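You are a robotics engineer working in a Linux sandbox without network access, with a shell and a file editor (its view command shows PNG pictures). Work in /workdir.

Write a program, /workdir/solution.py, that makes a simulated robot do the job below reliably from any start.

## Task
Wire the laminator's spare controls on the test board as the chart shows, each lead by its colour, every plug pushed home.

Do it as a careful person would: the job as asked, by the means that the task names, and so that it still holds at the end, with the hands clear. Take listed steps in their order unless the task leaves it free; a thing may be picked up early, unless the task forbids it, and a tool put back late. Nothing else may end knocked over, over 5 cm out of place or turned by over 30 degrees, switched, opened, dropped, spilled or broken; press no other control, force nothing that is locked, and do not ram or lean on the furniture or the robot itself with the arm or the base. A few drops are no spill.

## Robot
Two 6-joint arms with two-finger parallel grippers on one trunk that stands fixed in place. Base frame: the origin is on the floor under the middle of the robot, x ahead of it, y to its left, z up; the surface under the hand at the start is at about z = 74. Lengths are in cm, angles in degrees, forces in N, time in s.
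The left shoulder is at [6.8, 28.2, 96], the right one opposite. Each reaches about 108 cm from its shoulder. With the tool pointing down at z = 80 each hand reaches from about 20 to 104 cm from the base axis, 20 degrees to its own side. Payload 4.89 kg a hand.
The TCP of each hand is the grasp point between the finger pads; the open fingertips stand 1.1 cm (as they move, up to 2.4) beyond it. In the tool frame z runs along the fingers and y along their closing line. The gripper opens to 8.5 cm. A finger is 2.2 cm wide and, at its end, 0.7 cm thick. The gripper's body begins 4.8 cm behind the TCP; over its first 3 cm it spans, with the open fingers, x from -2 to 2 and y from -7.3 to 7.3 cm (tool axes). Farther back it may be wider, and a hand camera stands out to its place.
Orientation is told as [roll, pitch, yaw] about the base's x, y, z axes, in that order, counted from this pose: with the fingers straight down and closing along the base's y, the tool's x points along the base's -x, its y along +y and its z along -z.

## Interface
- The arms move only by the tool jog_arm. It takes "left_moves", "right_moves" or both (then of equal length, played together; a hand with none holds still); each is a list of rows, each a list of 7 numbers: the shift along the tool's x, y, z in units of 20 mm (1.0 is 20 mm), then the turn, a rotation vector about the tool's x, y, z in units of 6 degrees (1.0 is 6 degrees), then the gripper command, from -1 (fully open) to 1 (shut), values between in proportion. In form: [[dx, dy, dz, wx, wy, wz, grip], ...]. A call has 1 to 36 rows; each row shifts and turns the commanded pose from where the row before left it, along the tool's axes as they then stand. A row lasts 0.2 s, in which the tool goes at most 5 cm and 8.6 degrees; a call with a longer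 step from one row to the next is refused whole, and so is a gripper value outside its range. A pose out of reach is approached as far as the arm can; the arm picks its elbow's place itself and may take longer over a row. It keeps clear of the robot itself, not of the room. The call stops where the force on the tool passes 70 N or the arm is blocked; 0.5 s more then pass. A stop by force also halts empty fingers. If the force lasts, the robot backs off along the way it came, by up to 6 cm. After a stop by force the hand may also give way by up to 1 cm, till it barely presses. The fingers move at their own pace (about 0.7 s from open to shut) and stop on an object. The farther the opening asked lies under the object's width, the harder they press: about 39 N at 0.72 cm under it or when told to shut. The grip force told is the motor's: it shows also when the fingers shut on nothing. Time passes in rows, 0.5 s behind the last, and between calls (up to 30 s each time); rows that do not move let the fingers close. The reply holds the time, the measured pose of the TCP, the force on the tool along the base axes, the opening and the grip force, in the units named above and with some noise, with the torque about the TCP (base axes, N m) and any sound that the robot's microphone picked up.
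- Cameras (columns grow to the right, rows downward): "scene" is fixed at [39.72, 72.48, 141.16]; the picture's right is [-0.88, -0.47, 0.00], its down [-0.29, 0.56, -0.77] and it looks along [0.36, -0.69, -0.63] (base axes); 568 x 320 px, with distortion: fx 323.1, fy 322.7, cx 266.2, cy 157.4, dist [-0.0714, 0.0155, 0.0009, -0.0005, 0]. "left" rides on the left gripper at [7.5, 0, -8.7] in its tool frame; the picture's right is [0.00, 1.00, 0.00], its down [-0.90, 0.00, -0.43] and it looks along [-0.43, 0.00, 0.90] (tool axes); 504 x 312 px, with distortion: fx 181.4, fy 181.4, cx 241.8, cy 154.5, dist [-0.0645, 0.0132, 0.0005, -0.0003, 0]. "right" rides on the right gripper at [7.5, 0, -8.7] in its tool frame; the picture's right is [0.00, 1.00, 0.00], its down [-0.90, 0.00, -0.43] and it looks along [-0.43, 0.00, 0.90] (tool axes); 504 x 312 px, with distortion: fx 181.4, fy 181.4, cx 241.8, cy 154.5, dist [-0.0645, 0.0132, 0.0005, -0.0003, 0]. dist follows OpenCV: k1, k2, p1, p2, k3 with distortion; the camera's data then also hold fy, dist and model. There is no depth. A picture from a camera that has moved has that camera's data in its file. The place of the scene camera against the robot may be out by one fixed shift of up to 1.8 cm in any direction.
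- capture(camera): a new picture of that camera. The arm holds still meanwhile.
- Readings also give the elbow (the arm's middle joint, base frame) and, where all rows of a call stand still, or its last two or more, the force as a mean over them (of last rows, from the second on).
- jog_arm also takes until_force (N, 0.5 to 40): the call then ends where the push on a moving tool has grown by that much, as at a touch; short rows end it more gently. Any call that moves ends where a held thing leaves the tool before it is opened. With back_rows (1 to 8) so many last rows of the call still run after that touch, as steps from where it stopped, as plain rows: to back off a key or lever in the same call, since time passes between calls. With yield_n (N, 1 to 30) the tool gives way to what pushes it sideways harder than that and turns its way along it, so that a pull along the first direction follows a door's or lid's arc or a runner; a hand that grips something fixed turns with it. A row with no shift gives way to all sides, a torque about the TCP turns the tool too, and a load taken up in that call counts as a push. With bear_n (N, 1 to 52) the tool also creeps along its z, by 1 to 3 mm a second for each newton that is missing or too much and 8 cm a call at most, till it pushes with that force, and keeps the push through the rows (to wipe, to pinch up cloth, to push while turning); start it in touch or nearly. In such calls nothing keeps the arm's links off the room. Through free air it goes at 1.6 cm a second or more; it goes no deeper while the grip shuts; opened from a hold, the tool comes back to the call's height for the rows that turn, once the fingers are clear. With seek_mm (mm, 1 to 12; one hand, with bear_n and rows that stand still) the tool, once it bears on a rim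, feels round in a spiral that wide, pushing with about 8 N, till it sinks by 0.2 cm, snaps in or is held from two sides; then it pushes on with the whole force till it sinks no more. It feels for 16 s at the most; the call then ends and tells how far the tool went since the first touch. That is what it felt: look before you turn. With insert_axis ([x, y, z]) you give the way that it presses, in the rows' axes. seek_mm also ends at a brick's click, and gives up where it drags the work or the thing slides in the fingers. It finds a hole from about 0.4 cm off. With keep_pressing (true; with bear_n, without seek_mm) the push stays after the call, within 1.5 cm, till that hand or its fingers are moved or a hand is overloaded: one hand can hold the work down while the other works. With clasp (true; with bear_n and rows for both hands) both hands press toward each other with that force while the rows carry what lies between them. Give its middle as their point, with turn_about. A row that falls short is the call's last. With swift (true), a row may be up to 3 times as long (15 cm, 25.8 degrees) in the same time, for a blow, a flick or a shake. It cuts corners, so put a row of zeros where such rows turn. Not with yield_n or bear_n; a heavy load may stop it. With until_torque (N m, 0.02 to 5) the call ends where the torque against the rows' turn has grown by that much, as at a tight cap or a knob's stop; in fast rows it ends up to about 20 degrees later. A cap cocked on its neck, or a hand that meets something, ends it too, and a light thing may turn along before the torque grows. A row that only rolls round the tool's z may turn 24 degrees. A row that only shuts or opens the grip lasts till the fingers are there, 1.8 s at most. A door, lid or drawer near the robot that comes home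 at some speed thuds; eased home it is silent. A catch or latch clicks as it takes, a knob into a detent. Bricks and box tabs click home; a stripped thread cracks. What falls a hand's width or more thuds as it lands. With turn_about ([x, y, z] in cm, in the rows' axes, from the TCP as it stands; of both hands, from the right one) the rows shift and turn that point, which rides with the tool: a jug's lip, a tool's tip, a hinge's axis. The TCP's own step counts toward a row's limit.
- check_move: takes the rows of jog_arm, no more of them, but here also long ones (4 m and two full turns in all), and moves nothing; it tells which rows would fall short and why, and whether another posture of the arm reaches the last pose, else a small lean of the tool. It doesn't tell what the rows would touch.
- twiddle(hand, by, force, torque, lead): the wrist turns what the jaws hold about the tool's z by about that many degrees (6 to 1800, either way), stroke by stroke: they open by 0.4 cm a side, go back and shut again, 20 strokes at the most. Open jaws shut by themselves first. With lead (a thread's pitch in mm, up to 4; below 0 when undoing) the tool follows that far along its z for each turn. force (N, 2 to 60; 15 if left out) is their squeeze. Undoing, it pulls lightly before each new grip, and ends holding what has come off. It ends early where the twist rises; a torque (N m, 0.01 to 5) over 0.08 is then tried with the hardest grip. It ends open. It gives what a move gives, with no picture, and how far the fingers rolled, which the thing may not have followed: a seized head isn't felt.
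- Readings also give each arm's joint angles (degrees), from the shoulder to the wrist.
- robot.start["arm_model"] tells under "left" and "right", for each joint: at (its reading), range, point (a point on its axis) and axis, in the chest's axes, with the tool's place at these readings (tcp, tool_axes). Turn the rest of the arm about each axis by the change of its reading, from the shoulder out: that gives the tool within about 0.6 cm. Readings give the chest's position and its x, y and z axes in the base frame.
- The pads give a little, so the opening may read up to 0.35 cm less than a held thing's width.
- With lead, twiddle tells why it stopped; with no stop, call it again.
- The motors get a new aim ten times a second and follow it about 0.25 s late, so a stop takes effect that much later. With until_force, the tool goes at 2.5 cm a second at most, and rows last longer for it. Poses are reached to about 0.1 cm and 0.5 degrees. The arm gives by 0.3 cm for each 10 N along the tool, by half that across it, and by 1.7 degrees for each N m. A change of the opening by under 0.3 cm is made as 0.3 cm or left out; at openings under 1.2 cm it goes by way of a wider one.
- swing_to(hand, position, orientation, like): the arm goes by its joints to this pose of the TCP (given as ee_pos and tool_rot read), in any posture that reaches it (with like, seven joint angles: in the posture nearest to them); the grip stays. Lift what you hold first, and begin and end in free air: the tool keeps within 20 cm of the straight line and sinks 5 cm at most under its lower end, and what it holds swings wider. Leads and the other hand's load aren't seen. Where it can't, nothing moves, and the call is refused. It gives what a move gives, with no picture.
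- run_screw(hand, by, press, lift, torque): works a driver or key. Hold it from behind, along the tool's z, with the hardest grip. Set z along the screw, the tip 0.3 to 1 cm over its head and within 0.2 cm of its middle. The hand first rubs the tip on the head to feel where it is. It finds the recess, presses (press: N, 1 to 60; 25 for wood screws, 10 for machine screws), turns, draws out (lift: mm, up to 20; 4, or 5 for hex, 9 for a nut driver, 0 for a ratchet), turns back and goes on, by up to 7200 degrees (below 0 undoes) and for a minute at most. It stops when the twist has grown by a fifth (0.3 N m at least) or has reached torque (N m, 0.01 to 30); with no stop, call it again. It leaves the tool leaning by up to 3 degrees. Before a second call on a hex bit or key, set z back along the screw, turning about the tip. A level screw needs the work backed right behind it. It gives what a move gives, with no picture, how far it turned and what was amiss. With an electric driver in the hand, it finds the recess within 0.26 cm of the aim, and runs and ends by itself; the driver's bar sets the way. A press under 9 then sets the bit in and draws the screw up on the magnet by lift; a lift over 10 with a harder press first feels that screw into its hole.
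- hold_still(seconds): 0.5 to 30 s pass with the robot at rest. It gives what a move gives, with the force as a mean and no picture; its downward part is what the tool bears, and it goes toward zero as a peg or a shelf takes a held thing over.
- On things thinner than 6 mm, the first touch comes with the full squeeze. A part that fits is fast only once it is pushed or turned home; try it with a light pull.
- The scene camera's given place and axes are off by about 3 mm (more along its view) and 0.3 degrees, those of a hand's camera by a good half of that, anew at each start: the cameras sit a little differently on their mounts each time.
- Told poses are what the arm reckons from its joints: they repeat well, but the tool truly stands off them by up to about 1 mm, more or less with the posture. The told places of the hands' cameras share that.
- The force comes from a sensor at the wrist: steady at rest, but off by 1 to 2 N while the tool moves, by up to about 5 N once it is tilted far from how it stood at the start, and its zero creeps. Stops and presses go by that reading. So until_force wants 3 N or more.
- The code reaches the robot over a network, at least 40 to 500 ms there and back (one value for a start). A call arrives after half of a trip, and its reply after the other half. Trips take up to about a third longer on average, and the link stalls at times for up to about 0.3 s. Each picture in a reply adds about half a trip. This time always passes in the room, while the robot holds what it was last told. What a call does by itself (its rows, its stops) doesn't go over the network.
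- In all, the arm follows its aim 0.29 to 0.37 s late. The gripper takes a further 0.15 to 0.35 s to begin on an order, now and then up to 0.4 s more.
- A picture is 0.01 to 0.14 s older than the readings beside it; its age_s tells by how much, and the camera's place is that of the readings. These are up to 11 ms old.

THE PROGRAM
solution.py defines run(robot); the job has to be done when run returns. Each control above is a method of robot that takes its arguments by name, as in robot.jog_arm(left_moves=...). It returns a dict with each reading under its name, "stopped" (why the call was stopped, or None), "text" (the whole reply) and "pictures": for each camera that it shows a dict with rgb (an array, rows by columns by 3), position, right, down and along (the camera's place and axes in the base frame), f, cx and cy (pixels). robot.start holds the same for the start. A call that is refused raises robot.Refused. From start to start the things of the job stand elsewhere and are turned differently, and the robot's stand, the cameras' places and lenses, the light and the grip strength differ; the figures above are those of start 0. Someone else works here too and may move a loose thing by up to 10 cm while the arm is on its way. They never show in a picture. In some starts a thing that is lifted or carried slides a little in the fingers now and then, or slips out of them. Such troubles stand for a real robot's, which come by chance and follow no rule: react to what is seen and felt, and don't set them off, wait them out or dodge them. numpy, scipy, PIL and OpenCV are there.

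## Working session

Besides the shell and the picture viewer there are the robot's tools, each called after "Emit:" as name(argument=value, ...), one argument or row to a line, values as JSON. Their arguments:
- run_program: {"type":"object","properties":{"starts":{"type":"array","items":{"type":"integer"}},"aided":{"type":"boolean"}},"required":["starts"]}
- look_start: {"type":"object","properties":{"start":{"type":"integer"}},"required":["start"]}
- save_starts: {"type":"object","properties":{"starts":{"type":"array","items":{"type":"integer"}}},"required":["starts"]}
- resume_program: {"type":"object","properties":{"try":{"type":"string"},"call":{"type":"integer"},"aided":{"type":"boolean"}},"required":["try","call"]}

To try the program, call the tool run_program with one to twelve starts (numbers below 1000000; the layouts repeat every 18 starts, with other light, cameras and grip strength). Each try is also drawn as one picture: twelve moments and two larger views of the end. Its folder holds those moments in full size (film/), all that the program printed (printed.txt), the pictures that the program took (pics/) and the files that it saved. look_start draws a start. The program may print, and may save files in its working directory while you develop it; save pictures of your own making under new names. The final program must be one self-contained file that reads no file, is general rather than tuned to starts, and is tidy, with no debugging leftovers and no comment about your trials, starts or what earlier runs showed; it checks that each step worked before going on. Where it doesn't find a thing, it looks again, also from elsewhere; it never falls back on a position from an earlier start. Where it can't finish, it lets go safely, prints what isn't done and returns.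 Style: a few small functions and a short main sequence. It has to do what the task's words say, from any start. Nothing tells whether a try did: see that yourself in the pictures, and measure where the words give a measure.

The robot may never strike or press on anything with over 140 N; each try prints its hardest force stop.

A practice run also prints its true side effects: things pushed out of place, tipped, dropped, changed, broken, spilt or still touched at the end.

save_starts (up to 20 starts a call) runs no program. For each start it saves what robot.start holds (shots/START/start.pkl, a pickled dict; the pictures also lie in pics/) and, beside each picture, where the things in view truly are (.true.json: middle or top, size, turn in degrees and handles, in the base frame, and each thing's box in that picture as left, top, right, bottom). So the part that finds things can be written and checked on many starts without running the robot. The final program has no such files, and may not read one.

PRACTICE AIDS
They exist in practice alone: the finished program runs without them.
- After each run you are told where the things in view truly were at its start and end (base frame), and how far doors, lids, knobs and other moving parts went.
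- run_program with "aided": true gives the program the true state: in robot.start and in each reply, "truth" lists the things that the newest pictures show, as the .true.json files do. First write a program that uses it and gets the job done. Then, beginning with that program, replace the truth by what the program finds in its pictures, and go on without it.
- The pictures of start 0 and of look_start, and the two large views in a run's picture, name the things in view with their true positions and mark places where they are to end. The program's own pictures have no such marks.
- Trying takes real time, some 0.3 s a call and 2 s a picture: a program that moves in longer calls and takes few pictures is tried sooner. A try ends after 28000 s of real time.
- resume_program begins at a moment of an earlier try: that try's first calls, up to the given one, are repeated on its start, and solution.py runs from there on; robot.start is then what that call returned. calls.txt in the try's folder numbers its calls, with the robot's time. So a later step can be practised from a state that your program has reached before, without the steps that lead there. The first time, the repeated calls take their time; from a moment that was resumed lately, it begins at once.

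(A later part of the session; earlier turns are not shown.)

```bash
cd /workdir && cat core.py
```

```text
"""Wires the laminator's test board as its chart shows.

Lengths are in cm, angles in degrees, forces in N, all in the base frame.
"""
from collections import namedtuple

import cv2
import numpy as np
from scipy.ndimage import distance_transform_edt, map_coordinates
from scipy.optimize import least_squares, minimize
from scipy.spatial.transform import Rotation

# The chart: the two sockets that each lead joins.
CHART = {'purple': ('counter stop', 'drive stop'),
         'blue': ('feeler signal', 'counter feeler'),
         'orange': ('power unit B', 'thermostat power'),
         'red': ('counter power', 'power unit A'),
         'yellow': ('thermostat switch', 'relay coil'),
         'white': ('power unit C', 'relay line'),
         'black': ('relay load', 'heater power'),
         'green': ('thermostat probe', 'heater probe')}
# The board's modules and their sockets, from left to right.
MODULES = {'feeler': ['signal'], 'counter': ['feeler', 'stop', 'power'], 'drive': ['stop'],
           'power unit': ['A', 'B', 'C'], 'thermostat': ['power', 'switch', 'probe'],
           'relay': ['line', 'coil', 'load'], 'heater': ['probe', 'power']}
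ROW = [(number, f'{module} {name}') for number, module in enumerate(MODULES) for name in MODULES[module]]
# How far each socket lies to the left of the board's middle.
SOCKETS = {name: 40.8 - 4.8 * index - 1.6 * number for index, (number, name) in enumerate(ROW)}
# The leads are wired from right to left, so that no finished loop comes to lie over a loose plug.
ORDER = sorted(CHART, key=lambda colour: max(SOCKETS[end] for end in CHART[colour]))
# The length of each lead's pins.
PINS = {colour: 1.4 if colour in ('blue', 'purple', 'yellow', 'green') else 0.9 for colour in CHART}
# Hue, its tolerance and the saturation of the coloured leads, relative to the table's colour.
HUES = {'blue': (104, 12, 0.34), 'purple': (80, 13, 0.24), 'red': (-20, 25, 0.19),
        'orange': (-61, 16, 0.20), 'yellow': (-93, 17, 0.20), 'green': (177, 30, 0.18)}

TABLE = 74.0
SOCKET_Z = TABLE + 4.0
RADIUS, HALF = 0.7, 1.3     # a plug's body: its radius and half its length
LYING = TABLE + RADIUS      # the height of a lying plug's axis
TILT = 12.0                 # the hand leans back by this much, to stay clear of the modules
OPEN, NARROW = 2.3, 1.3     # the fingers' opening around a plug and around a cord
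SPACING = 7.0               # between the two plugs of a lead that is laid down
SURE, LIKELY = 0.125, 0.2   # misfits up to which something is taken for a plug
WALL = 43.2                 # the arm nears the wall once its wrist is this far right of the board's middle
UP = np.array([0.0, 0.0, 1.0])

# What is seen of a lead. Plugs and pieces are poses: (x, y, z, yaw, pitch).
Lead = namedtuple('Lead', 'colour views plugs pieces')


def ramp(value, zero, one):
    return np.clip((value - zero) / (one - zero), 0, 1)


def heading(yaw, pitch=0.0):
    yaw, pitch = np.radians([yaw, pitch])
    return np.array([np.cos(yaw) * np.cos(pitch), np.sin(yaw) * np.cos(pitch), np.sin(pitch)])


def hand_axes(tilt=0.0, yaw=0.0, roll=0.0):
    """The tool's axes, as columns, with the fingers tilted from straight down toward the heading yaw."""
    return Rotation.from_euler('xyz', [roll, -tilt, yaw], degrees=True).as_matrix() @ np.diag([-1.0, 1.0, -1.0])


def socket_at(board, name):
    """The middle of a socket on the board = (x, y, yaw)."""
    return np.array([board[0], board[1], SOCKET_Z]) + SOCKETS[name] * heading(board[2] + 90)


def mounted(picture, mount):
    """The camera's place and axes (as rows), corrected by how it sits on its mount (shift, turn)."""
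    axes = np.array([picture['right'], picture['down'], picture['along']], float)
    return picture['position'] + mount[:3] @ axes, Rotation.from_rotvec(mount[3:], degrees=True).as_matrix() @ axes


# ---------------------------------------------------------------- seeing

class View:
    """A hand camera's picture, split into how much of each pixel each lead covers."""

    def __init__(self, picture, mount, face):
        self.picture = picture
        self.eye, self.axes = mounted(picture, mount)
        self.lens = np.array([[picture['f'], 0, picture['cx']], [0, picture['fy'], picture['cy']], [0, 0, 1]])
        rgb = np.float32(picture['rgb']) + 1
        self.grey = rgb.mean(2)
        row, col = np.float32(np.indices(self.grey.shape))
        past_fingers = row < picture['cy'] + 10 + 0.75 * np.maximum(0, abs(col - picture['cx']) - 37)
        self.unhidden = np.float32(past_fingers)
        flat = cv2.undistortPoints(np.dstack([col, row]).reshape(-1, 1, 2), self.lens, np.array(picture['dist'], float))
        rays = np.dstack([flat.reshape(*row.shape, 2), np.ones_like(row)]) @ self.axes
        ground_x = self.eye[0] + rays[..., 0] * (TABLE - self.eye[2]) / np.minimum(rays[..., 2], -1e-3)
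        self.split(rgb, past_fingers & (ground_x < face - 0.3))

    def split(self, rgb, region):
        """Sets seen (where the table is the background), cover (for each lead) and any (for all of them)."""
        wood = region & (rgb[..., 0] > 1.25 * rgb[..., 2])
        ratio = rgb / np.median(rgb[wood if wood.any() else ~wood], axis=0)
        r, g, b = np.moveaxis(ratio / ratio.sum(2, keepdims=True), 2, 0)
        tint, light = (r - g) / 2 ** 0.5 + 1j * (2 * b - r - g) / 6 ** 0.5, ratio.mean(2)
        bare = cv2.erode(np.float32(wood & (abs(tint) < 0.04) & (light > 0.55) & (light < 1.5)), np.ones((3, 3)))
        self.seen = np.zeros_like(bare)
        if bare.any():
            self.seen = cv2.fillConvexPoly(self.seen, cv2.convexHull(cv2.findNonZero(bare)), 1) * region
        shade = (cv2.GaussianBlur(bare * light, (0, 0), 12) + 1e-3) / (cv2.GaussianBlur(bare, (0, 0), 12) + 1e-3)
        light, warmth = light / shade, (ratio[..., 0] - 0.63 * ratio[..., 2]) / 0.37 / shade
        cover = {}
        for colour, (hue, spread, full) in HUES.items():
            off = abs(np.angle(tint * np.exp(-1j * np.radians(hue)), deg=True))
            cover[colour] = ramp(abs(tint), 0.2 * full, 0.8 * full) * ramp(off, spread + 3, spread - 3)
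        cover['blue'] *= ramp(abs(tint), 0.12, 0.17)
        fringe = cv2.dilate(np.max(list(cover.values()), axis=0), np.ones((3, 3)))
        colourless = ramp(abs(tint - (-0.03 + 0.08j)), 0.11, 0.07) * (1 - fringe)
        cover['white'] = colourless * ramp(light, 1.1, 1.5)
        cover['black'] = colourless * ramp(light, 1.0, 0.85) * ramp(warmth, 0.55, 0.15)
        self.cover = {colour: np.float32(cover[colour] * self.seen) for colour in cover}
        self.any = np.max(list(self.cover.values()), axis=0)

    def sample(self, points, *layers):
        """Each layer's values where the points appear in the picture."""
        x, y, z = np.moveaxis((points - self.eye) @ self.axes.T, -1, 0)
        x, y = np.clip([x, y] / np.maximum(z, 0.1), -2, 2)
        k1, k2, p1, p2, k3 = self.picture['dist']
        r2 = x * x + y * y
        gain = 1 + r2 * (k1 + r2 * (k2 + r2 * k3))
        col = self.lens[0, 2] + self.lens[0, 0] * (x * gain + 2 * p1 * x * y + p2 * (r2 + 2 * x * x))
        row = self.lens[1, 2] + self.lens[1, 1] * (y * gain + 2 * p2 * x * y + p1 * (r2 + 2 * y * y))
        return [map_coordinates(layer, [row, col], order=1) for layer in layers]

    def evidence(self, points, colour):
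        """A lead's cover at the points, and how much that counts: another lead may hide it."""
        cover, anything, seen = self.sample(points, self.cover[colour], self.any, self.seen)
        return cover, seen * (1 - 0.8 * (anything - cover))


def ring_match(view, middle, yaw, reach, cell):
    """How much the places of an upright plane within reach (up, sideways) of middle look like a socket."""
    size = round(0.95 / cell)
    rows, cols = (round(extent / cell) + size for extent in reach)
    up, left = np.mgrid[-rows:rows + 1, -cols:cols + 1] * cell
    points = middle + left[..., None] * heading(yaw + 90) + up[..., None] * UP
    grey, unhidden = view.sample(points, view.grey, view.unhidden)
    ring = np.float32(ramp(np.hypot(*np.mgrid[-size:size + 1, -size:size + 1]) * cell, 0.45, 0.8))
    inner = np.s_[size:-size, size:-size]
    return cv2.matchTemplate(grey, ring, cv2.TM_CCOEFF_NORMED) * cv2.erode(unhidden, np.ones_like(ring))[inner], points[inner]


def search_board(views):
    """The board's rough pose: where its row of sockets meets the most rings."""
    def rings(view, x):
        match = ring_match(view, np.array([x, 0, SOCKET_Z]), 0, (0.3, 60), 0.15)[0]
        return cv2.dilate(ramp(match, 0.5, 0.9), np.ones((1, 3))).max(0)
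    xs = np.arange(78, 98, 0.25)
    votes = np.array([sum(rings(view, x) for view in views) for x in xs])
    x, y, yaw = np.meshgrid(xs, np.arange(-15, 15, 0.15), np.radians(np.arange(-10, 10.1, 0.5)))
    score = sum(map_coordinates(votes, [(x - left * np.sin(yaw) - xs[0]) / 0.25, (y + left * np.cos(yaw) + 60) / 0.15], order=1)
                for left in SOCKETS.values())
    best = score.argmax()
    return np.array([x.flat[best], y.flat[best], np.degrees(yaw.flat[best])])


def fit_board(views):
    """The board's pose and the camera's mount that explain the rings seen, or None where too few agree."""
    board, sightings = search_board(views), []
    for view in views:
        for name in SOCKETS:
            match, points = ring_match(view, socket_at(board, name), board[2], (1.1, 1.1), 0.03)
            sight = points.reshape(-1, 3)[match.argmax()] - view.eye
            if match.max() > 0.8 and np.linalg.norm(sight) < 40:
                sightings.append((view.picture, name, view.axes @ sight / np.linalg.norm(sight)))

    def misses(p):
        rays = [(name, sight, *mounted(picture, p[3:])) for picture, name, sight in sightings]
        return np.array([np.cross(socket_at(p, name) - eye, sight @ axes) for name, sight, eye, axes in rays])
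    if len(sightings) < 10:
        return None
    p = least_squares(lambda p: np.r_[misses(p).ravel(), p[3:] * [0.3, 0.3, 0.1, 0.3, 0.3, 0.3]],
                      np.r_[board, np.zeros(6)], loss='cauchy', f_scale=0.1).x
    log('board', p, len(sightings), np.median(np.linalg.norm(misses(p), axis=1)))
    return (p[:3], p[3:]) if np.mean(np.linalg.norm(misses(p), axis=1) < 0.2) > 0.75 else None


def outline(along, across, slant=0.0):
    """The silhouette of a plug's body and sleeve; slant rounds the ends as an oblique view does."""
    bulge = slant * np.sqrt(np.maximum(0, RADIUS ** 2 - across ** 2))
    body = np.maximum(abs(across) - RADIUS, (abs(along) - HALF - bulge) / np.hypot(1, slant))
    sleeve = np.maximum(abs(across) - np.interp(along, [-2.6, -2.4, -HALF], [0.2, 0.3, 0.4]), along)
    return ramp(np.minimum(body, sleeve), 0.1, -0.1)


def misfit(pose, views, colour):
    """How much the views differ from a plug at pose = (x, y, z, yaw, pitch); its twin may lie against one side."""
    along, across = np.mgrid[-30:25, -11:12] * 0.1
    axis, missing, spare, total = heading(*pose[3:]), 20.0, 0.0, 20.0
    for view in views:
        sight = (pose[:3] - view.eye) / np.linalg.norm(pose[:3] - view.eye)
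        side = np.cross(axis, sight)
        sine = np.linalg.norm(side)
        cover, weight = view.evidence(pose[:3] + along[..., None] * axis + across[..., None] * side / sine, colour)
        error = cover - outline(along, across, abs(axis @ sight) / sine)
        missing += (weight * np.minimum(error, 0) ** 2).sum()
        spare += weight * np.maximum(error, 0) ** 2
        total += weight.sum()
    lesser, greater = sorted([spare[across < -0.45].sum(), spare[across > 0.45].sum()])
    return (missing + spare.sum() - 0.7 * (greater - lesser)) / total


def fit_plug(pose, views, colour, steps):
    """The plug's pose, near the given one, that best explains the views."""
    def cost(p):
        return misfit(p, views, colour) + 0.002 * (p[2] - LYING) ** 2 + 1e-5 * p[4] ** 2
    simplex = np.vstack([pose, pose + np.diag([0.2, 0.2, 0.3, 5, -6])])
    return minimize(cost, pose, method='Nelder-Mead', options={'initial_simplex': simplex, 'maxfev': steps}).x


def settled(plug):
    """The pose made exact where the plug evidently rests on the table."""
    pitch = 0.0 if -2.5 < plug[4] < 6 else plug[4]
    resting = LYING + HALF * abs(np.sin(np.radians(pitch)))
    return np.array([plug[0], plug[1], resting if plug[2] < resting + 0.3 else plug[2] - 0.1, plug[3], pitch])


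def find_plugs(views, colour, middle, reach, count, cell=0.15):
    """Up to count loose plugs of a lead within reach (x, y) of middle, the surest first, and poses on its other pieces."""
    x, y = np.meshgrid(*[np.arange(m - r, m + r, cell) for m, r in zip(middle, reach)])
    covers, weights = np.swapaxes([v.evidence(np.dstack([x, y, np.full_like(x, LYING)]), colour) for v in views], 0, 1)
    plan = np.float32((covers * weights).sum(0) / (weights.sum(0) + 0.05))
    dy, dx = np.mgrid[-24:25, -24:25] * cell
    yaws, scores, pieces, plugs = np.arange(-180, 180, 10), [], [], []
    for cos, sin, _ in map(heading, yaws):
        along, across = dx * cos + dy * sin, dy * cos - dx * sin
        kernel = np.float32((1.7 * outline(along, across) - 0.7) * (abs(across) < 1.15) * (abs(along + 0.4) < 3))
        scores.append(cv2.filter2D(plan, -1, kernel / kernel[kernel > 0].sum(), borderType=cv2.BORDER_CONSTANT))
    score, turn = np.max(scores, axis=0), np.argmax(scores, axis=0)
    for at in (score.argmax() for _ in range(7) if score.max() > 0.06):
        pieces.append(np.array([x.flat[at], y.flat[at], LYING, yaws[turn.flat[at]], 0]))
        score[np.hypot(x - x.flat[at], y - y.flat[at]) < (1.3 if score.max() > 0.2 else 4)] = 0
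    for pose in sorted((fit_plug(piece, views, colour, 80) for piece in pieces), key=lambda pose: misfit(pose, views, colour)):
        log('  cand', colour, pose, misfit(pose, views, colour))
        on_table = pose[2] < SOCKET_Z - 1 and max(view.sample(pose[None, :3], view.seen)[0] for view in views) > 0.5
        if on_table and misfit(pose, views, colour) < LIKELY and all(np.linalg.norm((pose - other)[:3]) > 1.2 for other in plugs):
            plugs.append(pose)
    return plugs[:count], pieces


def refit(plug, views, colour):
    """The plug's pose from closer views, tried both ways round; None if they do not show it."""
    turned = plug * [1, 1, 1, 1, -1] + [0, 0, 0, 180, 0]
    poses = [fit_plug(plug, views, colour, 250), fit_plug(turned, views, colour, 80)]
    pose = min(poses, key=lambda pose: misfit(pose, views, colour))
    return pose if misfit(pose, views, colour) < SURE else None


def occupied(views, points, colours):
    """How surely a lead of one of these colours is at each point: all views that see the point must show it."""
    samples = np.array([view.sample(points, view.seen, *[view.cover[colour] for colour in colours]) for view in views])
    seen, covers = samples[:, :1], samples[:, 1:]
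    return ramp((covers + 1 - seen).min(0).max(0), 0.3, 0.7) * (seen.sum((0, 1)) > 1.5)


def crowding(views, pose, colour, opening):
< truncated lines 264-392 >
...30]), hand_axes())


def find_board(arm):
    """Looks at the arm's half of the board from several sides; the turned wrist also shows how the camera sits."""
    views = []
    for back in (0, 4, -3):
        for x, y, z, tilt, yaw in ((80, 30, 16, 25, -35), (82, 20, 17, 0, 0), (80, 14, 16, 30, 0), (80, -4, 16, 25, 35)):
            views.append(arm.look([x - back, (y - back) * arm.outward, TABLE + z], hand_axes(tilt, yaw * arm.outward)))
        found = fit_board(views)
        if found:
            arm.board, arm.mount = found
            return True
    return False


def survey(arm, y, back=0.0):
    """Three views of the table in front of the board, around y."""
    y, side = max(y, arm.board[1] - WALL + 10), 1 if arm.pos[1] > y else -1
    return [arm.look([arm.board[0] - x - back, y + side * dy, TABLE + 17.5 + back / 2], hand_axes())
            for x, dy in ((11, 10), (6, 0), (11, -10))]


def look_closely(arm, pose):
    """Three views of a plug or cord from above, with the hand turned as for the grasp."""
    ahead, left, axes = heading(pose[3]), heading(pose[3] + 90), hand_axes(TILT, pose[3])
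    above = np.array([pose[0], pose[1], TABLE + 11.5])
    spots = [above + forth * ahead + aside * left for forth, aside in ((-1, 6.5), (-1, -6.5), (2.5, 0))]
    return [arm.look([min(x, arm.board[0] - 3.5), y, z], axes) for x, y, z in spots]


def hindrance(arm, views, pose, colour, opening, blocked=()):
    """What speaks against closing the fingers at this pose; up to about 1 it can be tried."""
    yaw = (pose[3] + 180) % 360 - 180
    front = pose[0] + max(6.0 * abs(heading(yaw)[1]), -11 * heading(yaw)[0]) + 0.5
    barred = front > arm.board[0] or not arm.reaches(*pose[:2], yaw) or arm.past_wall(pose, hand_axes(TILT, yaw)) > 0
    tried = sum(np.linalg.norm((pose - other)[:2]) < 1.2 for other in blocked)
    return crowding(views, pose, colour, opening) + 20 * barred + 2.5 * tried + 0.001 * abs(yaw)


def descend(arm, target, axes):
    """Brings the open fingers down to the target; False where they meet something well above it."""
    arm.move(np.array([*(target - 1.5 * axes[:, 2] / -axes[2, 2])[:2], TABLE + 10]), axes)
    if arm.move(target - 1.5 * axes[:, 2], axes, step=0.5, until_force=4):
        arm.move(target, axes, step=0.25, until_force=4)
    log('  down', arm.pos - target)
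    return np.linalg.norm(arm.pos - target) < 0.4


def let_go(arm):
    """Opens the fingers and lifts them out slowly; the hand gives way to a cord that has caught on one of them."""
    arm.fingers(OPEN)
    arm.move(arm.pos - 4.5 * arm.axes[:, 2], step=0.5, until_force=5)
    for _ in range(5):
        if arm.move(np.array([*arm.pos[:2], TABLE + 23]), step=0.5, until_force=5):
            return
        log('  CAUGHT', arm.pos, np.array(arm.force))
        arm.move(arm.pos + 3 * heading(np.degrees(np.arctan2(arm.force[1], arm.force[0]))), step=0.5, until_force=8)


def grasp(arm, plug, colour):
    """Takes a plug by its body; gives the body's middle in the hand and the hand's tilt that levels it, or None."""
    views = look_closely(arm, plug)
    plug = refit(plug, views, colour)
    log('  plug', *(['none'] if plug is None else [plug, misfit(plug, views, colour), hindrance(arm, views, settled(plug), colour, OPEN)]))
    if plug is None or hindrance(arm, views, settled(plug), colour, OPEN) > 1.5:
        return None
    plug = settled(plug)
    tilt = np.clip(TILT + plug[4], 0, 30)
    axes = hand_axes(tilt, plug[3])
    if descend(arm, plug[:3] - 0.35 * heading(*plug[3:]) - 2.05 * axes[:, 2], axes):
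        arm.fingers(0)
        log('  shut', arm.width)
        if arm.holds_plug():
            return (plug[:3] - arm.pos) @ arm.axes * [1, 0, 1], tilt - plug[4]
    log('  FAILED grasp')
    let_go(arm)


def pinch(arm, pose, ahead):
    """Takes a cord that lies on the table; gives the same as grasp for a plug that far ahead on it, or None."""
    arm.fingers(NARROW)
    if descend(arm, np.array([pose[0], pose[1], TABLE + 2.5]), hand_axes(0, pose[3])):
        arm.fingers(0.1)
        log('  pinch', arm.width, np.array(arm.reply[arm.side + '_force']))
        if 0.15 < arm.width < 0.45:
            return np.array([-ahead, 0, TABLE + 2.5 - LYING]), 0.0
    log('  FAILED pinch')
    let_go(arm)


def carry(arm, pos, axes, pull, twin=0):
    """Backs the pin out from under any cord and takes the plug above pos; False where the cord holds it back.

    With twin the whole lead is lifted off the table, and its other plug comes down on that side.
    """
    way = [(arm.pos + 0.5 * UP + 1.8 * arm.axes[:, 0] * [1, 1, 0], arm.axes)]
    way.append(([*way[0][0][:2], TABLE + 9 + 11 * abs(twin)], arm.axes))
    if twin:
        landing = pos[:2] + twin * (SPACING - 4) * axes[:2, 1]
        own_y = arm.pos[1] + arm.past_wall(arm.pos, hand_axes())
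        way += [([arm.board[0] - 9, y, TABLE + 46], hand_axes(45)) for y in (own_y, landing[1])]
        way.append(([*landing, TABLE + 24], axes))
    way.append(([*pos[:2], TABLE + 9], axes))
    return all(arm.move(np.array(spot), turn, step=1, until_force=pull) and arm.width > 0.15 for spot, turn in way)


def insert(arm, touching, axes, pin):
    """Feels for the socket around where the pin should touch it and pushes the plug home; True once it snaps in."""
    inward, left, face = heading(arm.board[2]), heading(arm.board[2] + 90), -0.08
    probes = [(0, 0), (0, 1), (0, -1), (0, 0), (0, 2), (0, -2), (1, 0.5), (-1, 0.5), (1, -0.5), (-1, -0.5), (0, 3), (0, -3)]
    if not arm.move(touching - 0.9 * inward, axes, step=0.5, until_force=8):
        return False
    for aside, up in probes:
        aim = touching + 0.28 * (aside * left + up * UP)
        arm.move(aim + (face - 0.4) * inward, axes)
        arm.move(aim + pin * inward, axes, step=0.2, until_force=10)
        log('  probe', aside, up, arm.pos - touching, arm.snapped)
        depth = (arm.pos - touching) @ inward
        face = min(face, depth)
        for force in (28, 40):
            if depth > face + 0.2 and not arm.snapped and arm.holds_plug():
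                arm.move(arm.pos + 2.2 * inward, axes, step=0.12, until_force=force)
                log('  push', force, arm.pos - touching, arm.snapped, arm.width)
        if arm.snapped:
            # The snap may come a little before the plug is home.
            arm.move(arm.pos + 1.5 * inward, axes, step=0.12, until_force=22)
            arm.recentre(0.6 * (arm.pos - touching) @ left)
            return True
        slid = (arm.pos - touching) @ inward > pin or not arm.holds_plug()
        arm.move(arm.pos - ((arm.pos - aim) @ inward - face + 0.6) * inward, step=1)
        if slid:
            break
    return False


def put_down(arm, place, held, tilt, twin=0):
    """Lays the held plug on the table, at place or as near to it as its cord allows."""
    axes = hand_axes(tilt, place[3])
    target = place[:3] - axes @ held
    if arm.width > 0.15:
        carry(arm, target, axes, 9, twin)
    if arm.width > 0.15:
        arm.move(np.array([min(arm.pos[0], arm.board[0] - 7), arm.pos[1], target[2] + 1]), axes, step=0.5, until_force=7)
        arm.move(np.array([*arm.pos[:2], target[2]]), step=0.25, until_force=4)
        log('  laid', arm.pos - target)
    let_go(arm)


# ---------------------------------------------------------------- the job

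def find_lead(arm, colour, y, count):
    """Looks for a lead's count loose plugs around y, and from elsewhere while it is sure of none."""
    looks = []
    for aside, back in ((0, 0), (0, 8), (20, 4), (-20, 4)):
        views = survey(arm, y + aside, back)
        lead = Lead(colour, views, *find_plugs(views, colour, (arm.board[0] - 16, y + aside), (16, 40), count))
        looks.append((misfit(lead.plugs[0], views, colour) if lead.plugs else 9 - len(lead.pieces), lead))
        if looks[-1][0] < SURE:
            break
    return min(looks, key=lambda look: look[0])[1]


def choose_hold(arm, lead, wish, blocked):
    """The best place to take a lead: its pose, how far behind a plug it is (None if too far) and that plug's twin side.

    A plug's body is best, and most of all one with its twin on the side wish, if that is given.
    """
    colour, views, plugs, pieces = lead

    def pinching(pose):
        there = occupied(views, pose[:3] - np.outer([0.5, 0.3, 0.1], UP), [colour]).max()
        return 2 * (hindrance(arm, views, pose, colour, NARROW, blocked) + 1 - there)
    options = []
    for plug in plugs:
        cord = trace_cord(views, plug, colour)
        twin, costs = twin_side(cord, plugs), [pinching(pose) for pose in cord[4:10]]
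        body = hindrance(arm, views, plug, colour, OPEN, blocked) + 20 * (misfit(plug, views, colour) > SURE) + (twin == -wish)
        options.append((body + 0.05 * np.minimum(costs, 1).sum(), plug, 0, twin))
        options += [(0.8 + 0.1 * back + cost, cord[back], back, twin) for back, cost in enumerate(costs, 4)]
        log('  crowd', body, twin, len(cord))
    if min([option[0] for option in options] + [20]) > 4:
        for pose in (pose for start in plugs + pieces for pose in trace_cord(views, start, colour)[4:-1]):
            pose[3] = (pose[3] + 90) % 180 - 90
            options.append((3.5 + 0.1 * np.linalg.norm((pose - (plugs + pieces)[0])[:2]) + pinching(pose), pose, None, 0))
    cost, *hold = min(options, key=lambda option: option[0], default=[20])
    log('  hold', cost, *hold)
    return hold if cost < 20 else None


def pick_up(arm, lead, wish, blocked):
    """Takes a lead at or near a plug and gives (held, tilt, twin side), or draws a piece of its cord into the open."""
    hold = choose_hold(arm, lead, wish, blocked)
    if not hold:
        return None
    pose, back, twin = hold
    blocked.append(pose)
    grip = grasp(arm, pose, lead.colour) if back == 0 else pinch(arm, pose, back or 0)
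    if grip and back is None:
        away = (pose - (lead.plugs + lead.pieces)[0])[:2]
        x, y = pose[:2] + 5 * away / np.linalg.norm(away)
        put_down(arm, np.array([np.clip(x, arm.board[0] - 20, arm.board[0] - 9), y, *pose[2:]]), *grip)
    elif grip:
        return *grip, twin


def make_room(arm, colour):
    """Lays the lead that is wired next after this one aside, out of the stretch which this one will span."""
    if colour == ORDER[-1]:
        return
    limit = max(socket_at(arm.board, end)[1] for end in CHART[colour]) + 2
    follower, blocked = ORDER[ORDER.index(colour) + 1], []
    for _ in range(4):
        log('aside', follower, arm.reply['clock'])
        lead = find_lead(arm, follower, limit + 3, 2)
        if all(plug[1] > limit for plug in lead.plugs):
            return
        taken = pick_up(arm, lead, 0, blocked)
        if taken:
            own = find_plugs(lead.views, colour, (arm.board[0] - 16, limit), (16, 15), 2)[0]
            start = max([limit + 5] + [plug[1] for plug in own])
            put_down(arm, free_place(arm, lead, np.arange(start, limit + 26, 0.5), taken[2]), *taken)


def plug_in(arm, colour, socket, held, tilt, pull):
    """Takes the held plug to a socket and pushes it home; True once it has snapped in."""
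    axes, inward = hand_axes(tilt, arm.board[2]), heading(arm.board[2])
    touching = socket_at(arm.board, socket) - (HALF + PINS[colour]) * inward - axes @ held
    return carry(arm, touching - 1.5 * inward, axes, pull) and arm.holds_plug() and insert(arm, touching, axes, PINS[colour])


def wire(arm, colour, seated):
    """Plugs in both ends of a lead, looking anew before each step; a plug that lies badly is first laid elsewhere."""
    sockets = {socket: socket_at(arm.board, socket)[1] for socket in CHART[colour]}
    y, pull, blocked = max(sockets.values()) + 3, 7, []
    for attempt in range(12):
        free = [socket for socket in sockets if socket not in seated]
        if not free:
            return
        log(colour, free, arm.reply['clock'])
        lead = find_lead(arm, colour, y, len(free))
        if not lead.pieces:
            return
        y = np.mean([pose[1] for pose in lead.plugs or lead.pieces])
        socket = max(free, key=lambda socket: abs(sockets[socket] - y))
        toward = np.sign(sum(sockets.values()) - 2 * sockets[socket])
        # The first plug should have its twin on the side of the other socket; a twisted lead may never allow that.
        wish = toward if len(free) == 2 and attempt < 3 else 0
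        taken = pick_up(arm, lead, wish, blocked)
        if not taken:
            continue
        held, tilt, twin = *taken[:2], taken[2] * (len(free) - 1)
        if arm.holds_plug() and twin * wish >= 0:
            if plug_in(arm, colour, socket, held, tilt, pull):
                seated.add(socket)
                let_go(arm)
                continue
            log('  FAILED', socket)
            pull = min(pull + 3, 13)
        if twin:
            middles = np.mean(list(sockets.values())) + np.arange(0, 22, 0.5)
        else:
            middles = sum(sockets.values()) - sockets[socket] - toward * np.arange(7, 20, 0.5)
        put_down(arm, free_place(arm, lead, middles, twin), held, tilt, twin)


def check(arm, seated):
    """Looks down on the arm's sockets and forgets those in which no plug of the right colour is seen."""
    for colour in arm.colours:
        for socket in seated.intersection(CHART[colour]):
            place = socket_at(arm.board, socket)
            view = arm.look(place + [1, 0, 14], hand_axes())
            bodies = place - np.outer(HALF + np.arange(-0.5, 1.5, 0.1), heading(arm.board[2]))
            log('check', socket, 0.1 * np.argmin([misfit(np.r_[body, arm.board[2], 0], [view], colour) for body in bodies]) - 0.5, min(misfit(np.r_[body, arm.board[2], 0], [view], colour) for body in bodies))
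            if min(misfit(np.r_[body, arm.board[2], 0], [view], colour) for body in bodies) > 0.25:
                seated.discard(socket)
    arm.park()


def prepare(arm):
    """Finds the board and spreads out the leads that this arm will meet."""
    if find_board(arm):
        for colour in reversed(arm.colours):
            make_room(arm, colour)
    arm.park()


def wire_all(arm, seated, first_round):
    """Wires those of the arm's leads that are not yet seated at both ends."""
    for colour in arm.colours:
        if not seated.issuperset(CHART[colour]):
            if first_round:
                make_room(arm, colour)
            wire(arm, colour, seated)
    arm.park()


def run(robot):
    arms, seated = [Arm(robot, 'left'), Arm(robot, 'right')], set()
    for arm in arms:
        arm.park()
    for arm in arms:
        prepare(arm)
    arms = [arm for arm in arms if arm.board is not None]
    for again in range(3):
        for arm in reversed(arms):
            wire_all(arm, seated, not again)
        for arm in arms:
            check(arm, seated)
        if seated == set(SOCKETS):
            return
    for colour, ends in CHART.items():
        for end in set(ends) - seated:
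            print(f'Not done: no {colour} plug in {end}.')
```

```bash
cd /workdir && cat dev.py tmp/ed.py tmp/build.py tmp/odd.sh; bash tmp/odd.sh 023_start82; ls runs/023_start82
```

```text
import pickle
LOG, PICS, CAP = [], [], 3200
def log(*a):
    LOG.append(' '.join(np.array2string(np.asarray(x, float), precision=2, suppress_small=True, max_line_width=300) if isinstance(x, np.ndarray) or (isinstance(x, tuple) and not isinstance(x[0], str)) else f'{x:.3f}' if isinstance(x, (float, np.floating)) else str(x) for x in a))
def note(arm, picture):
    if arm.reply['clock'] > CAP: raise TimeoutError
    LOG.append(f'    pic {len(PICS)}')
    PICS.append((arm.side, {**picture, 'rgb': None}, arm.mount, arm.board))
import re, traceback
_read, SEEN = Arm.read, ['']
def read(self, reply):
    before = getattr(self, 'pos', None)
    _read(self, reply)
    now = ' | '.join(re.findall(r'.*so far.*', reply.get('text', '')))
    heard = re.findall(r'heard: .*', reply.get('text', ''))
    if heard and heard != ['heard: snap']:
        log('    HEARD', str(heard), self.pos); print('HEARD', reply['clock'], heard)
    if now != SEEN[0]:
        SEEN[0] = now
        where = '>'.join(f.name for f in traceback.extract_stack()[-8:-2])
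        log('    PRESS', now, self.side, reply['clock'], where, before, self.pos, np.array(reply[self.side + '_tool_rot']), np.array(reply[self.side + '_joint angles']), np.array(reply[self.side + '_elbow']), str(reply.get('stopped')))
        print(LOG[-1])
Arm.read = read
_run = run
def run(robot):
    try:
        _run(robot)
    except TimeoutError:
        print('CAP')
    finally:
        open('log.txt', 'w').write('\n'.join(LOG) + '\n')
        pickle.dump(PICS, open('pics.pkl', 'wb'))
        print('fails', sum('FAILED' in l for l in LOG), 'probes', sum(l.startswith('  probe') for l in LOG), 'grasps', sum(l.startswith('  shut') for l in LOG), 'caught', sum('CAUGHT' in l for l in LOG))
s=open('/workdir/core.py').read()
def cut(a,b):
    i=s.index(a); j=s.index(b,i); return s[i:j]
def swap(old,new):
    global s
    assert s.count(old)==1,(s.count(old),old[:60]); s=s.replace(old,new)
def done():
    open('/workdir/core.py','w').write(s); open('/workdir/solution.py','w').write(s+open('/workdir/dev.py').read()); compile(s,'core','exec')
import re
s=open('/workdir/core.py').read()
s=re.sub(r"        if reply\['stopped'\]:\n +log\(.*\n","",s)
s=s.replace("        self.reply = reply\n","")
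s=''.join(l for l in s.splitlines(True) if not re.match(r'\s*(log|note)\(',l))
assert 'log(' not in s and 'note(' not in s and '.reply' not in s
compile(s,'solution','exec')
open('/workdir/solution.py','w').write(s)
#!/bin/bash
# only the unusual steps of the given runs
python /workdir/tmp/brief.py "$@" | grep -v -E '^\w+ t[0-9]+ #[0-9]+ c\[[^]]*\] \([^)]*\) h0\.[0-9]( s)? w1\.[0-9]+( s)? P1\([^)]*\)( push28!)?$' | grep -v -E '^A-\w+ t[0-9]+ #[0-9]+( c\[[^]]*\] \([^)]*\) h0\.[0-9]( s)? w1\.[0-9]+ to\([^)]*\)( s)? laid)?$' | grep -v '^$'
===== 023_start82
A-red t129 #16 c[0.3] (77,6 z0.8 y-1 p0) h0.0 w1.39 to(77,25 y0 r6.6) s LAID[0.08, 0.06, 1.16]
bla2 t478 #56 c[0.0] (80,-21 z0.6 y3 p-6) h0.0 w1.39 s P1(0,0 d0.38) push28:0.75 s push40:1.48 FAIL heater power to(73,-35 y10 r6.1) laid
bla2 t595 #62 c[0.1] (72,-35 z0.5 y11 p-9) h0.0 w1.36 s P1(0,0 d0.39) push28:0.63 s push40:1.52 FAIL heater power to(77,-31 y0 r6.7) s LAID[0.05, -0.0, 0.7]
bla2 t710 #68 c[0.1] (76,-31 z0.6 y7 p-9) h0.3 s dz0.2 w1.33 s P1(0,0 d0.39) STOP<the held thing left the tool; the comm> push28:1.4 FAIL heater power to(79,-33 y0 r6.2)
bla2 t773 #74 c[0.3] (74,-28 z0.6 y34 p-5) h0.0 w1.39 s P1(0,0 d0.47) push28! s
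bla1 t835 #80 c[1.5] (85,-40 z1.0 y33 p12) h21.1
bla1 t849 #86 c[4.8] (85,-40 z1.0 y32 p8) h21.6
bla1 t867 #92 c[7.7] (85,-40 z1.1 y33 p9) h21.3
bla1 t885 #98 c[9.7] (85,-40 z0.9 y32 p7) h21.5
bla1 t900 #104 c[12.3] (85,-40 z1.0 y32 p7) h21.4
bla1 t916 #110 c[14.6] (85,-40 z0.9 y32 p7) h21.5
bla1 t932 #116 c[17.4] (85,-40 z0.9 y31 p7) h21.5
bla1 t948 #122 c[20.0] (85,-40 z0.7 y29 p-0) h21.7
gre2 t974 #131 c[0.1] (75,-11 z0.8 y31 p-2) h0.0 w1.39 s P1(0,0 d0.92) push28! s
gre1 t1041 #137 c[0.3] (71,-12 z0.8 y68 p-0) h0.1 w1.39 s P1(0,0 d0.99) push28! s
yel2 t1110 #146 c[0.0] (80,-8 z0.8 y-8 p3) h0.0 w1.39 s P1(0,0 d0.86) push28! s
yel1 t1176 #152 c[0.4] (80,-4 z0.8 y54 p2) h0.1 w1.39 s P1(0,0 d0.94) push28! s
whi2 t1241 #161 c[0.0] (77,3 z0.8 y4 p-1) h0.0 w1.39 s P1(0,0 d0.50) push28! s
whi1 t1307 #167 CORD4[1.3]@(75,-0 y70) pw0.27 to(77,-5 y0 r4.3) laid
whi1 t1357 #170 c[0.1] (76,-3 z0.8 y45 p0) h0.0 w1.39 s P1(0,0 d0.37) push28! s
ora2 t1430 #179 c[0.0] (79,14 z0.8 y10 p2) h0.0 w1.39 s P1(0,0 d0.43) push28! s
ora1 t1494 #185 c[0.4] (78,17 z0.7 y61 p1) h0.1 w1.36 s P1(0,0 d0.29) push28! s
red2 t1564 #194 CORD7[1.6]@(70,23 y30) pw0.27 to(77,16 y0 r6.9) laid
red2 t1647 #197 c[0.0] (75,21 z0.8 y5 p0) h0.0 w1.39 s P1(0,0 d0.38) push28! s
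red1 t1710 #203 c[0.3] (75,13 z1.2 y-32 p-16) h0.0 w1.36 s P1(0,0 d0.53) push28! s
pur2 t1776 #212 c[0.0] (72,37 z0.9 y12 p1) h0.0 w1.39 s P1(0,0 d0.85) push28! s
pur1 t1846 #218 c[0.5] (72,40 z0.8 y81 p0) h0.1 w1.36 s P1(0,0 d0.76) push28! s
blu2 t1909 #224 c[0.0] (76,49 z0.8 y-8 p1) h0.0 w1.39 s P1(0,0 d1.09) push28! s
blu1 t1975 #230 c[0.1] (78,54 z0.8 y52 p-0) h0.1 w1.36 s P1(0,0 d0.81) push28! s checks 0.1/.06 0.2/.04 0.1/.04 0.1/.03 0.1/.03 0.2/.03 0.1/.03 0.1/.03 0.1/.09 0.1/.03 0.0/.05 0.3/.05 0.3/.05 0.1/.07 0.0/.03
bla1 t2096 #251 CORDNone[9.3]@(85,-41 y8) s dz4.5 FAIL pinch
bla1 t2122 #254 c[4.7] (85,-40 z1.1 y30 p5) h21.0
bla1 t2137 #260 CORDNone[18.2]@(86,-40 y4) s dz4.7 FAIL pinch
bla1 t2163 #263 NOHOLD
bla1 t2171 #266 c[4.2] (85,-40 z1.0 y33 p8) h21.4
bla1 t2190 #272 NOHOLD
bla1 t2199 #275 CORDNone[13.5]@(86,-40 y4) s dz5.0 FAIL pinch
bla1 t2226 #278 c[12.2] (85,-40 z1.0 y31 p3) h21.3
bla1 t2242 #284 NOHOLD
bla1 t2250 #287 c[9.5] (85,-40 z1.0 y32 p5) h21.6
bla1 t2267 #293 c[17.3] (85,-40 z1.0 y32 p7) h21.2
bla1 t2283 #299 NOHOLD checks 0.1/.05 0.2/.04 0.0/.03 0.1/.03 0.1/.04 0.1/.03 0.1/.03 0.1/.03 0.2/.10 0.1/.03 0.0/.05 0.3/.05 0.3/.05 0.0/.07 0.0/.03
bla1 t2350 #317 CORDNone[7.7]@(86,-41 y1) s dz5.1 FAIL pinch
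bla1 t2376 #320 c[2.1] (85,-40 z1.1 y32 p9) h21.4
bla1 t2392 #326 CORDNone[14.8]@(86,-40 y7) s dz5.0 FAIL pinch
bla1 t2418 #329 NOHOLD
bla1 t2427 #332 CORDNone[17.5]@(86,-40 y4) s dz5.1 FAIL pinch
bla1 t2454 #335 c[9.3] (85,-40 z0.9 y32 p6) h21.4
bla1 t2473 #341 c[9.5] (85,-40 z0.8 y30 p2) h21.4
bla1 t2491 #347 NOHOLD
bla1 t2500 #350 c[9.7] (85,-40 z1.0 y32 p7) h21.5
bla1 t2519 #356 c[17.2] (85,-40 z0.5 y27 p-8) h21.9
bla1 t2536 #362 NOHOLD
bla1 t2544 #365 c[16.7] (85,-40 z1.1 y33 p10) h21.3 checks 0.1/.06 0.2/.04 0.1/.03 0.1/.03 0.1/.03 0.1/.03 0.1/.03 0.1/.03 0.1/.09 0.1/.03 0.0/.05 0.3/.05 0.3/.05 0.0/.06 0.0/.04
calls.txt
film
film.png
log.txt
pics
pics.pkl
printed.txt
solution.py
```

```bash
cd /workdir && sed -n 260,395p core.py
```

```text
def crowding(views, pose, colour, opening):
    """How much lies where the fingers would come down around a pose: cm2 higher up, and a share of those on the table.

    Another lead's cord that would be shut in between the fingers counts most.
    """
    along, across, up = np.mgrid[-17:15:2, -21:22, -5:42:2] * 0.1
    points = (pose[:3] + (along - 0.15 * up)[..., None] * heading(pose[3])
              + across[..., None] * heading(pose[3] + 90) + up[..., None] * UP)
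    between = abs(across) < opening / 2 - 0.05
    own = occupied(views, points, [colour]) * (~between | (up > 2.8))
    others = occupied(views, points, [other for other in CHART if other != colour])
    there = np.maximum(own, others) * (abs(across) < opening / 2 + 1)
    higher, shut_in = (0.02 * part[..., 4:].max(2).sum() for part in (there, others * between))
    return higher + 0.005 * there[..., 0].sum() + 4 * max(0, shut_in - 0.3)


def trace_cord(views, plug, colour):
    """Poses 1 cm apart from the plug along its cord, as far as that lies on the table; each heads toward the plug."""
    poses = [np.r_[plug[:2] - back * heading(plug[3])[:2], LYING, plug[3], 0] for back in range(4)]
    turns, reach = np.arange(-36, 37, 3), np.arange(0.5, 2.6, 0.25)
    for _ in range(18):
        ways = np.array([heading(poses[-1][3] + turn) for turn in turns])
        points = poses[-1][:3] - 0.4 * UP - ways[:, None] * reach[:, None]
        covers, weights = np.swapaxes([view.evidence(points, colour) for view in views], 0, 1)
        score = (covers * weights).sum((0, 2)) / (weights.sum((0, 2)) + 1) - 0.003 * abs(turns)
        if score.max() < 0.25:
            break
        poses.append(poses[-1] + np.r_[-ways[score.argmax()], turns[score.argmax()], 0])
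    return poses


def twin_side(cord, plugs):
    """On which side of a plug the lead bends back to its other plug: 1 for its left, -1 for its right."""
    aside = sum((plug[:3] - cord[0][:3]) @ heading(cord[0][3] + 90) for plug in plugs)
    return 1 if np.clip(aside / 3, -1, 1) > (cord[-1][3] - cord[0][3]) / 60 else -1


def free_place(arm, lead, middles, twin):
    """The pose with the most room for a plug, and for the other one on the side twin; middles are the y to choose from.

    The plugs need bare table; the cord has to keep off the leads that are wired before it.
    """
    cell, corner = 0.3, np.array([arm.board[0] - 38, min(middles) - 20])
    points = np.dstack([*(np.mgrid[:124, :200] * cell + corner[:, None, None]), np.full((124, 200), LYING - 0.3)])
    seen, *covers = np.sum([view.sample(points, view.seen, *map(view.cover.get, ORDER)) for view in lead.views], axis=0)
    lying, rank = np.array(covers) > 0.2 * seen + 0.05, ORDER.index(lead.colour)
    earlier, later = lying[:rank].any(0), lying[rank + 1:].any(0)
    x, y, yaw = np.meshgrid(arm.board[0] - np.arange(8, 15.1, 0.5), middles, np.radians(np.arange(-30, 31, 10)))

    def spot(forth, aside):
        return np.array([x + forth * np.cos(yaw) - aside * np.sin(yaw), y + forth * np.sin(yaw) + aside * np.cos(yaw)])

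    def room(taken, forths, enough):
        distance = np.minimum(distance_transform_edt(~taken) * cell, enough)
        spots = [spot(forth, side * SPACING / 2) for forth in forths for side in (-twin, twin)]
        return np.min([map_coordinates(distance, ((at.T - corner) / cell).T, order=1, mode='nearest') for at in spots], axis=0)
    score = (room(earlier | later | (seen < 0.9), range(-2, 3), 3.5)
             + (0.2 + 0.8 * abs(twin)) * room(earlier, range(-16, 3), 3) + 0.2 * room(later, range(-16, -2), 2)
             - 0.6 * abs(yaw) - 0.06 * abs(x - arm.board[0] + 10) - 0.03 * abs(y - middles[0])
             - 9 * ~arm.reaches(x + 2, y + SPACING / 2 * abs(twin) * -arm.outward))
    best = np.unravel_index(score.argmax(), score.shape)
    place = np.r_[spot(0, -twin * SPACING / 2)[:, *best], LYING, np.degrees(yaw[best]), 0]
    log('  place', place[0], place[1], place[3], score[best])
    return place


# ---------------------------------------------------------------- moving

class Arm:
    """One arm with its camera, and the board as this arm sees it."""

    def __init__(self, robot, side):
        self.robot, self.side, self.outward = robot, side, 1 if side == 'left' else -1
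        self.colours = [colour for colour in ORDER if sum(SOCKETS[end] for end in CHART[colour]) * self.outward > 0]
        self.grip = 1 - 2 * OPEN / 8.5
        self.board, self.mount = None, np.zeros(6)
        self.read(robot.start)

    def read(self, reply):
        self.reply = reply
        roll, pitch, yaw = reply[self.side + '_tool_rot']
        self.pos, self.axes = np.array(reply[self.side + '_ee_pos'], float), hand_axes(-pitch, yaw, roll)
        self.width, self.force = reply[self.side + '_grip_width'], reply[self.side + '_force']
        self.snapped = 'snap' in reply.get('text', '')

    def jog(self, rows, **options):
        reply = self.robot.jog_arm(**{self.side + '_moves': [[*map(float, row), self.grip] for row in rows]}, **options)
        self.read(reply)
        if reply['stopped']:
            log('    stop', reply['stopped'], self.pos, self.width)
        return not reply['stopped']

    def move(self, pos, axes=None, step=4.0, **options):
        """Goes straight to a pose, step cm a row; False if something stopped the hand."""
        shift = pos - self.pos
        turn = Rotation.from_matrix(self.axes.T @ (self.axes if axes is None else axes)).as_rotvec(degrees=True)
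        count = int(np.clip(np.ceil(max(np.linalg.norm(shift) / step, np.linalg.norm(turn) / 7)), 1, 36))
        on_the_way = [self.axes @ Rotation.from_rotvec(turn * row / count, degrees=True).as_matrix() for row in range(count)]
        return self.jog([[*(shift @ now / count / 2), *(turn / count / 6)] for now in on_the_way], **options)

    def fingers(self, width):
        self.grip = 1 - 2 * width / 8.5
        self.jog([np.zeros(6)])

    def holds_plug(self):
        return 1.2 < self.width < 1.55

    def recentre(self, aside):
        """Takes into account that things lie this much farther left than the camera shows them."""
        self.board[1] += aside
        self.mount[0] += aside

    def reaches(self, x, y, yaw=0.0):
        """Whether the arm is long enough for this place on the table and its wrist turns far enough."""
        away = x - 6.8 + 1j * (y - 28.2 * self.outward)
        return (abs(away) < 84.5) & (abs(yaw - np.angle(away, deg=True)) < 165)

    def past_wall(self, pos, axes):
        """How much too near the wall this pose would bring the arm."""
        return 0.0 if self.board is None else max(0.0, self.board[1] - WALL - (pos[1] - 24.2 * axes[1, 2]))

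    def look(self, pos, axes):
        self.move(np.add(pos, [0, self.past_wall(pos, axes), 0]), axes)
        picture = self.robot.capture(camera=self.side)['pictures'][self.side]
        note(self, picture)
        return View(picture, self.mount, np.inf if self.board is None else self.board[0])

    def park(self):
        self.move(np.array([self.pos[0], self.pos[1], max(self.pos[2], TABLE + 20)]))
        self.move(np.array([60, 36 * self.outward, TABLE + 30]), hand_axes())


def find_board(arm):
    """Looks at the arm's half of the board from several sides; the turned wrist also shows how the camera sits."""
```

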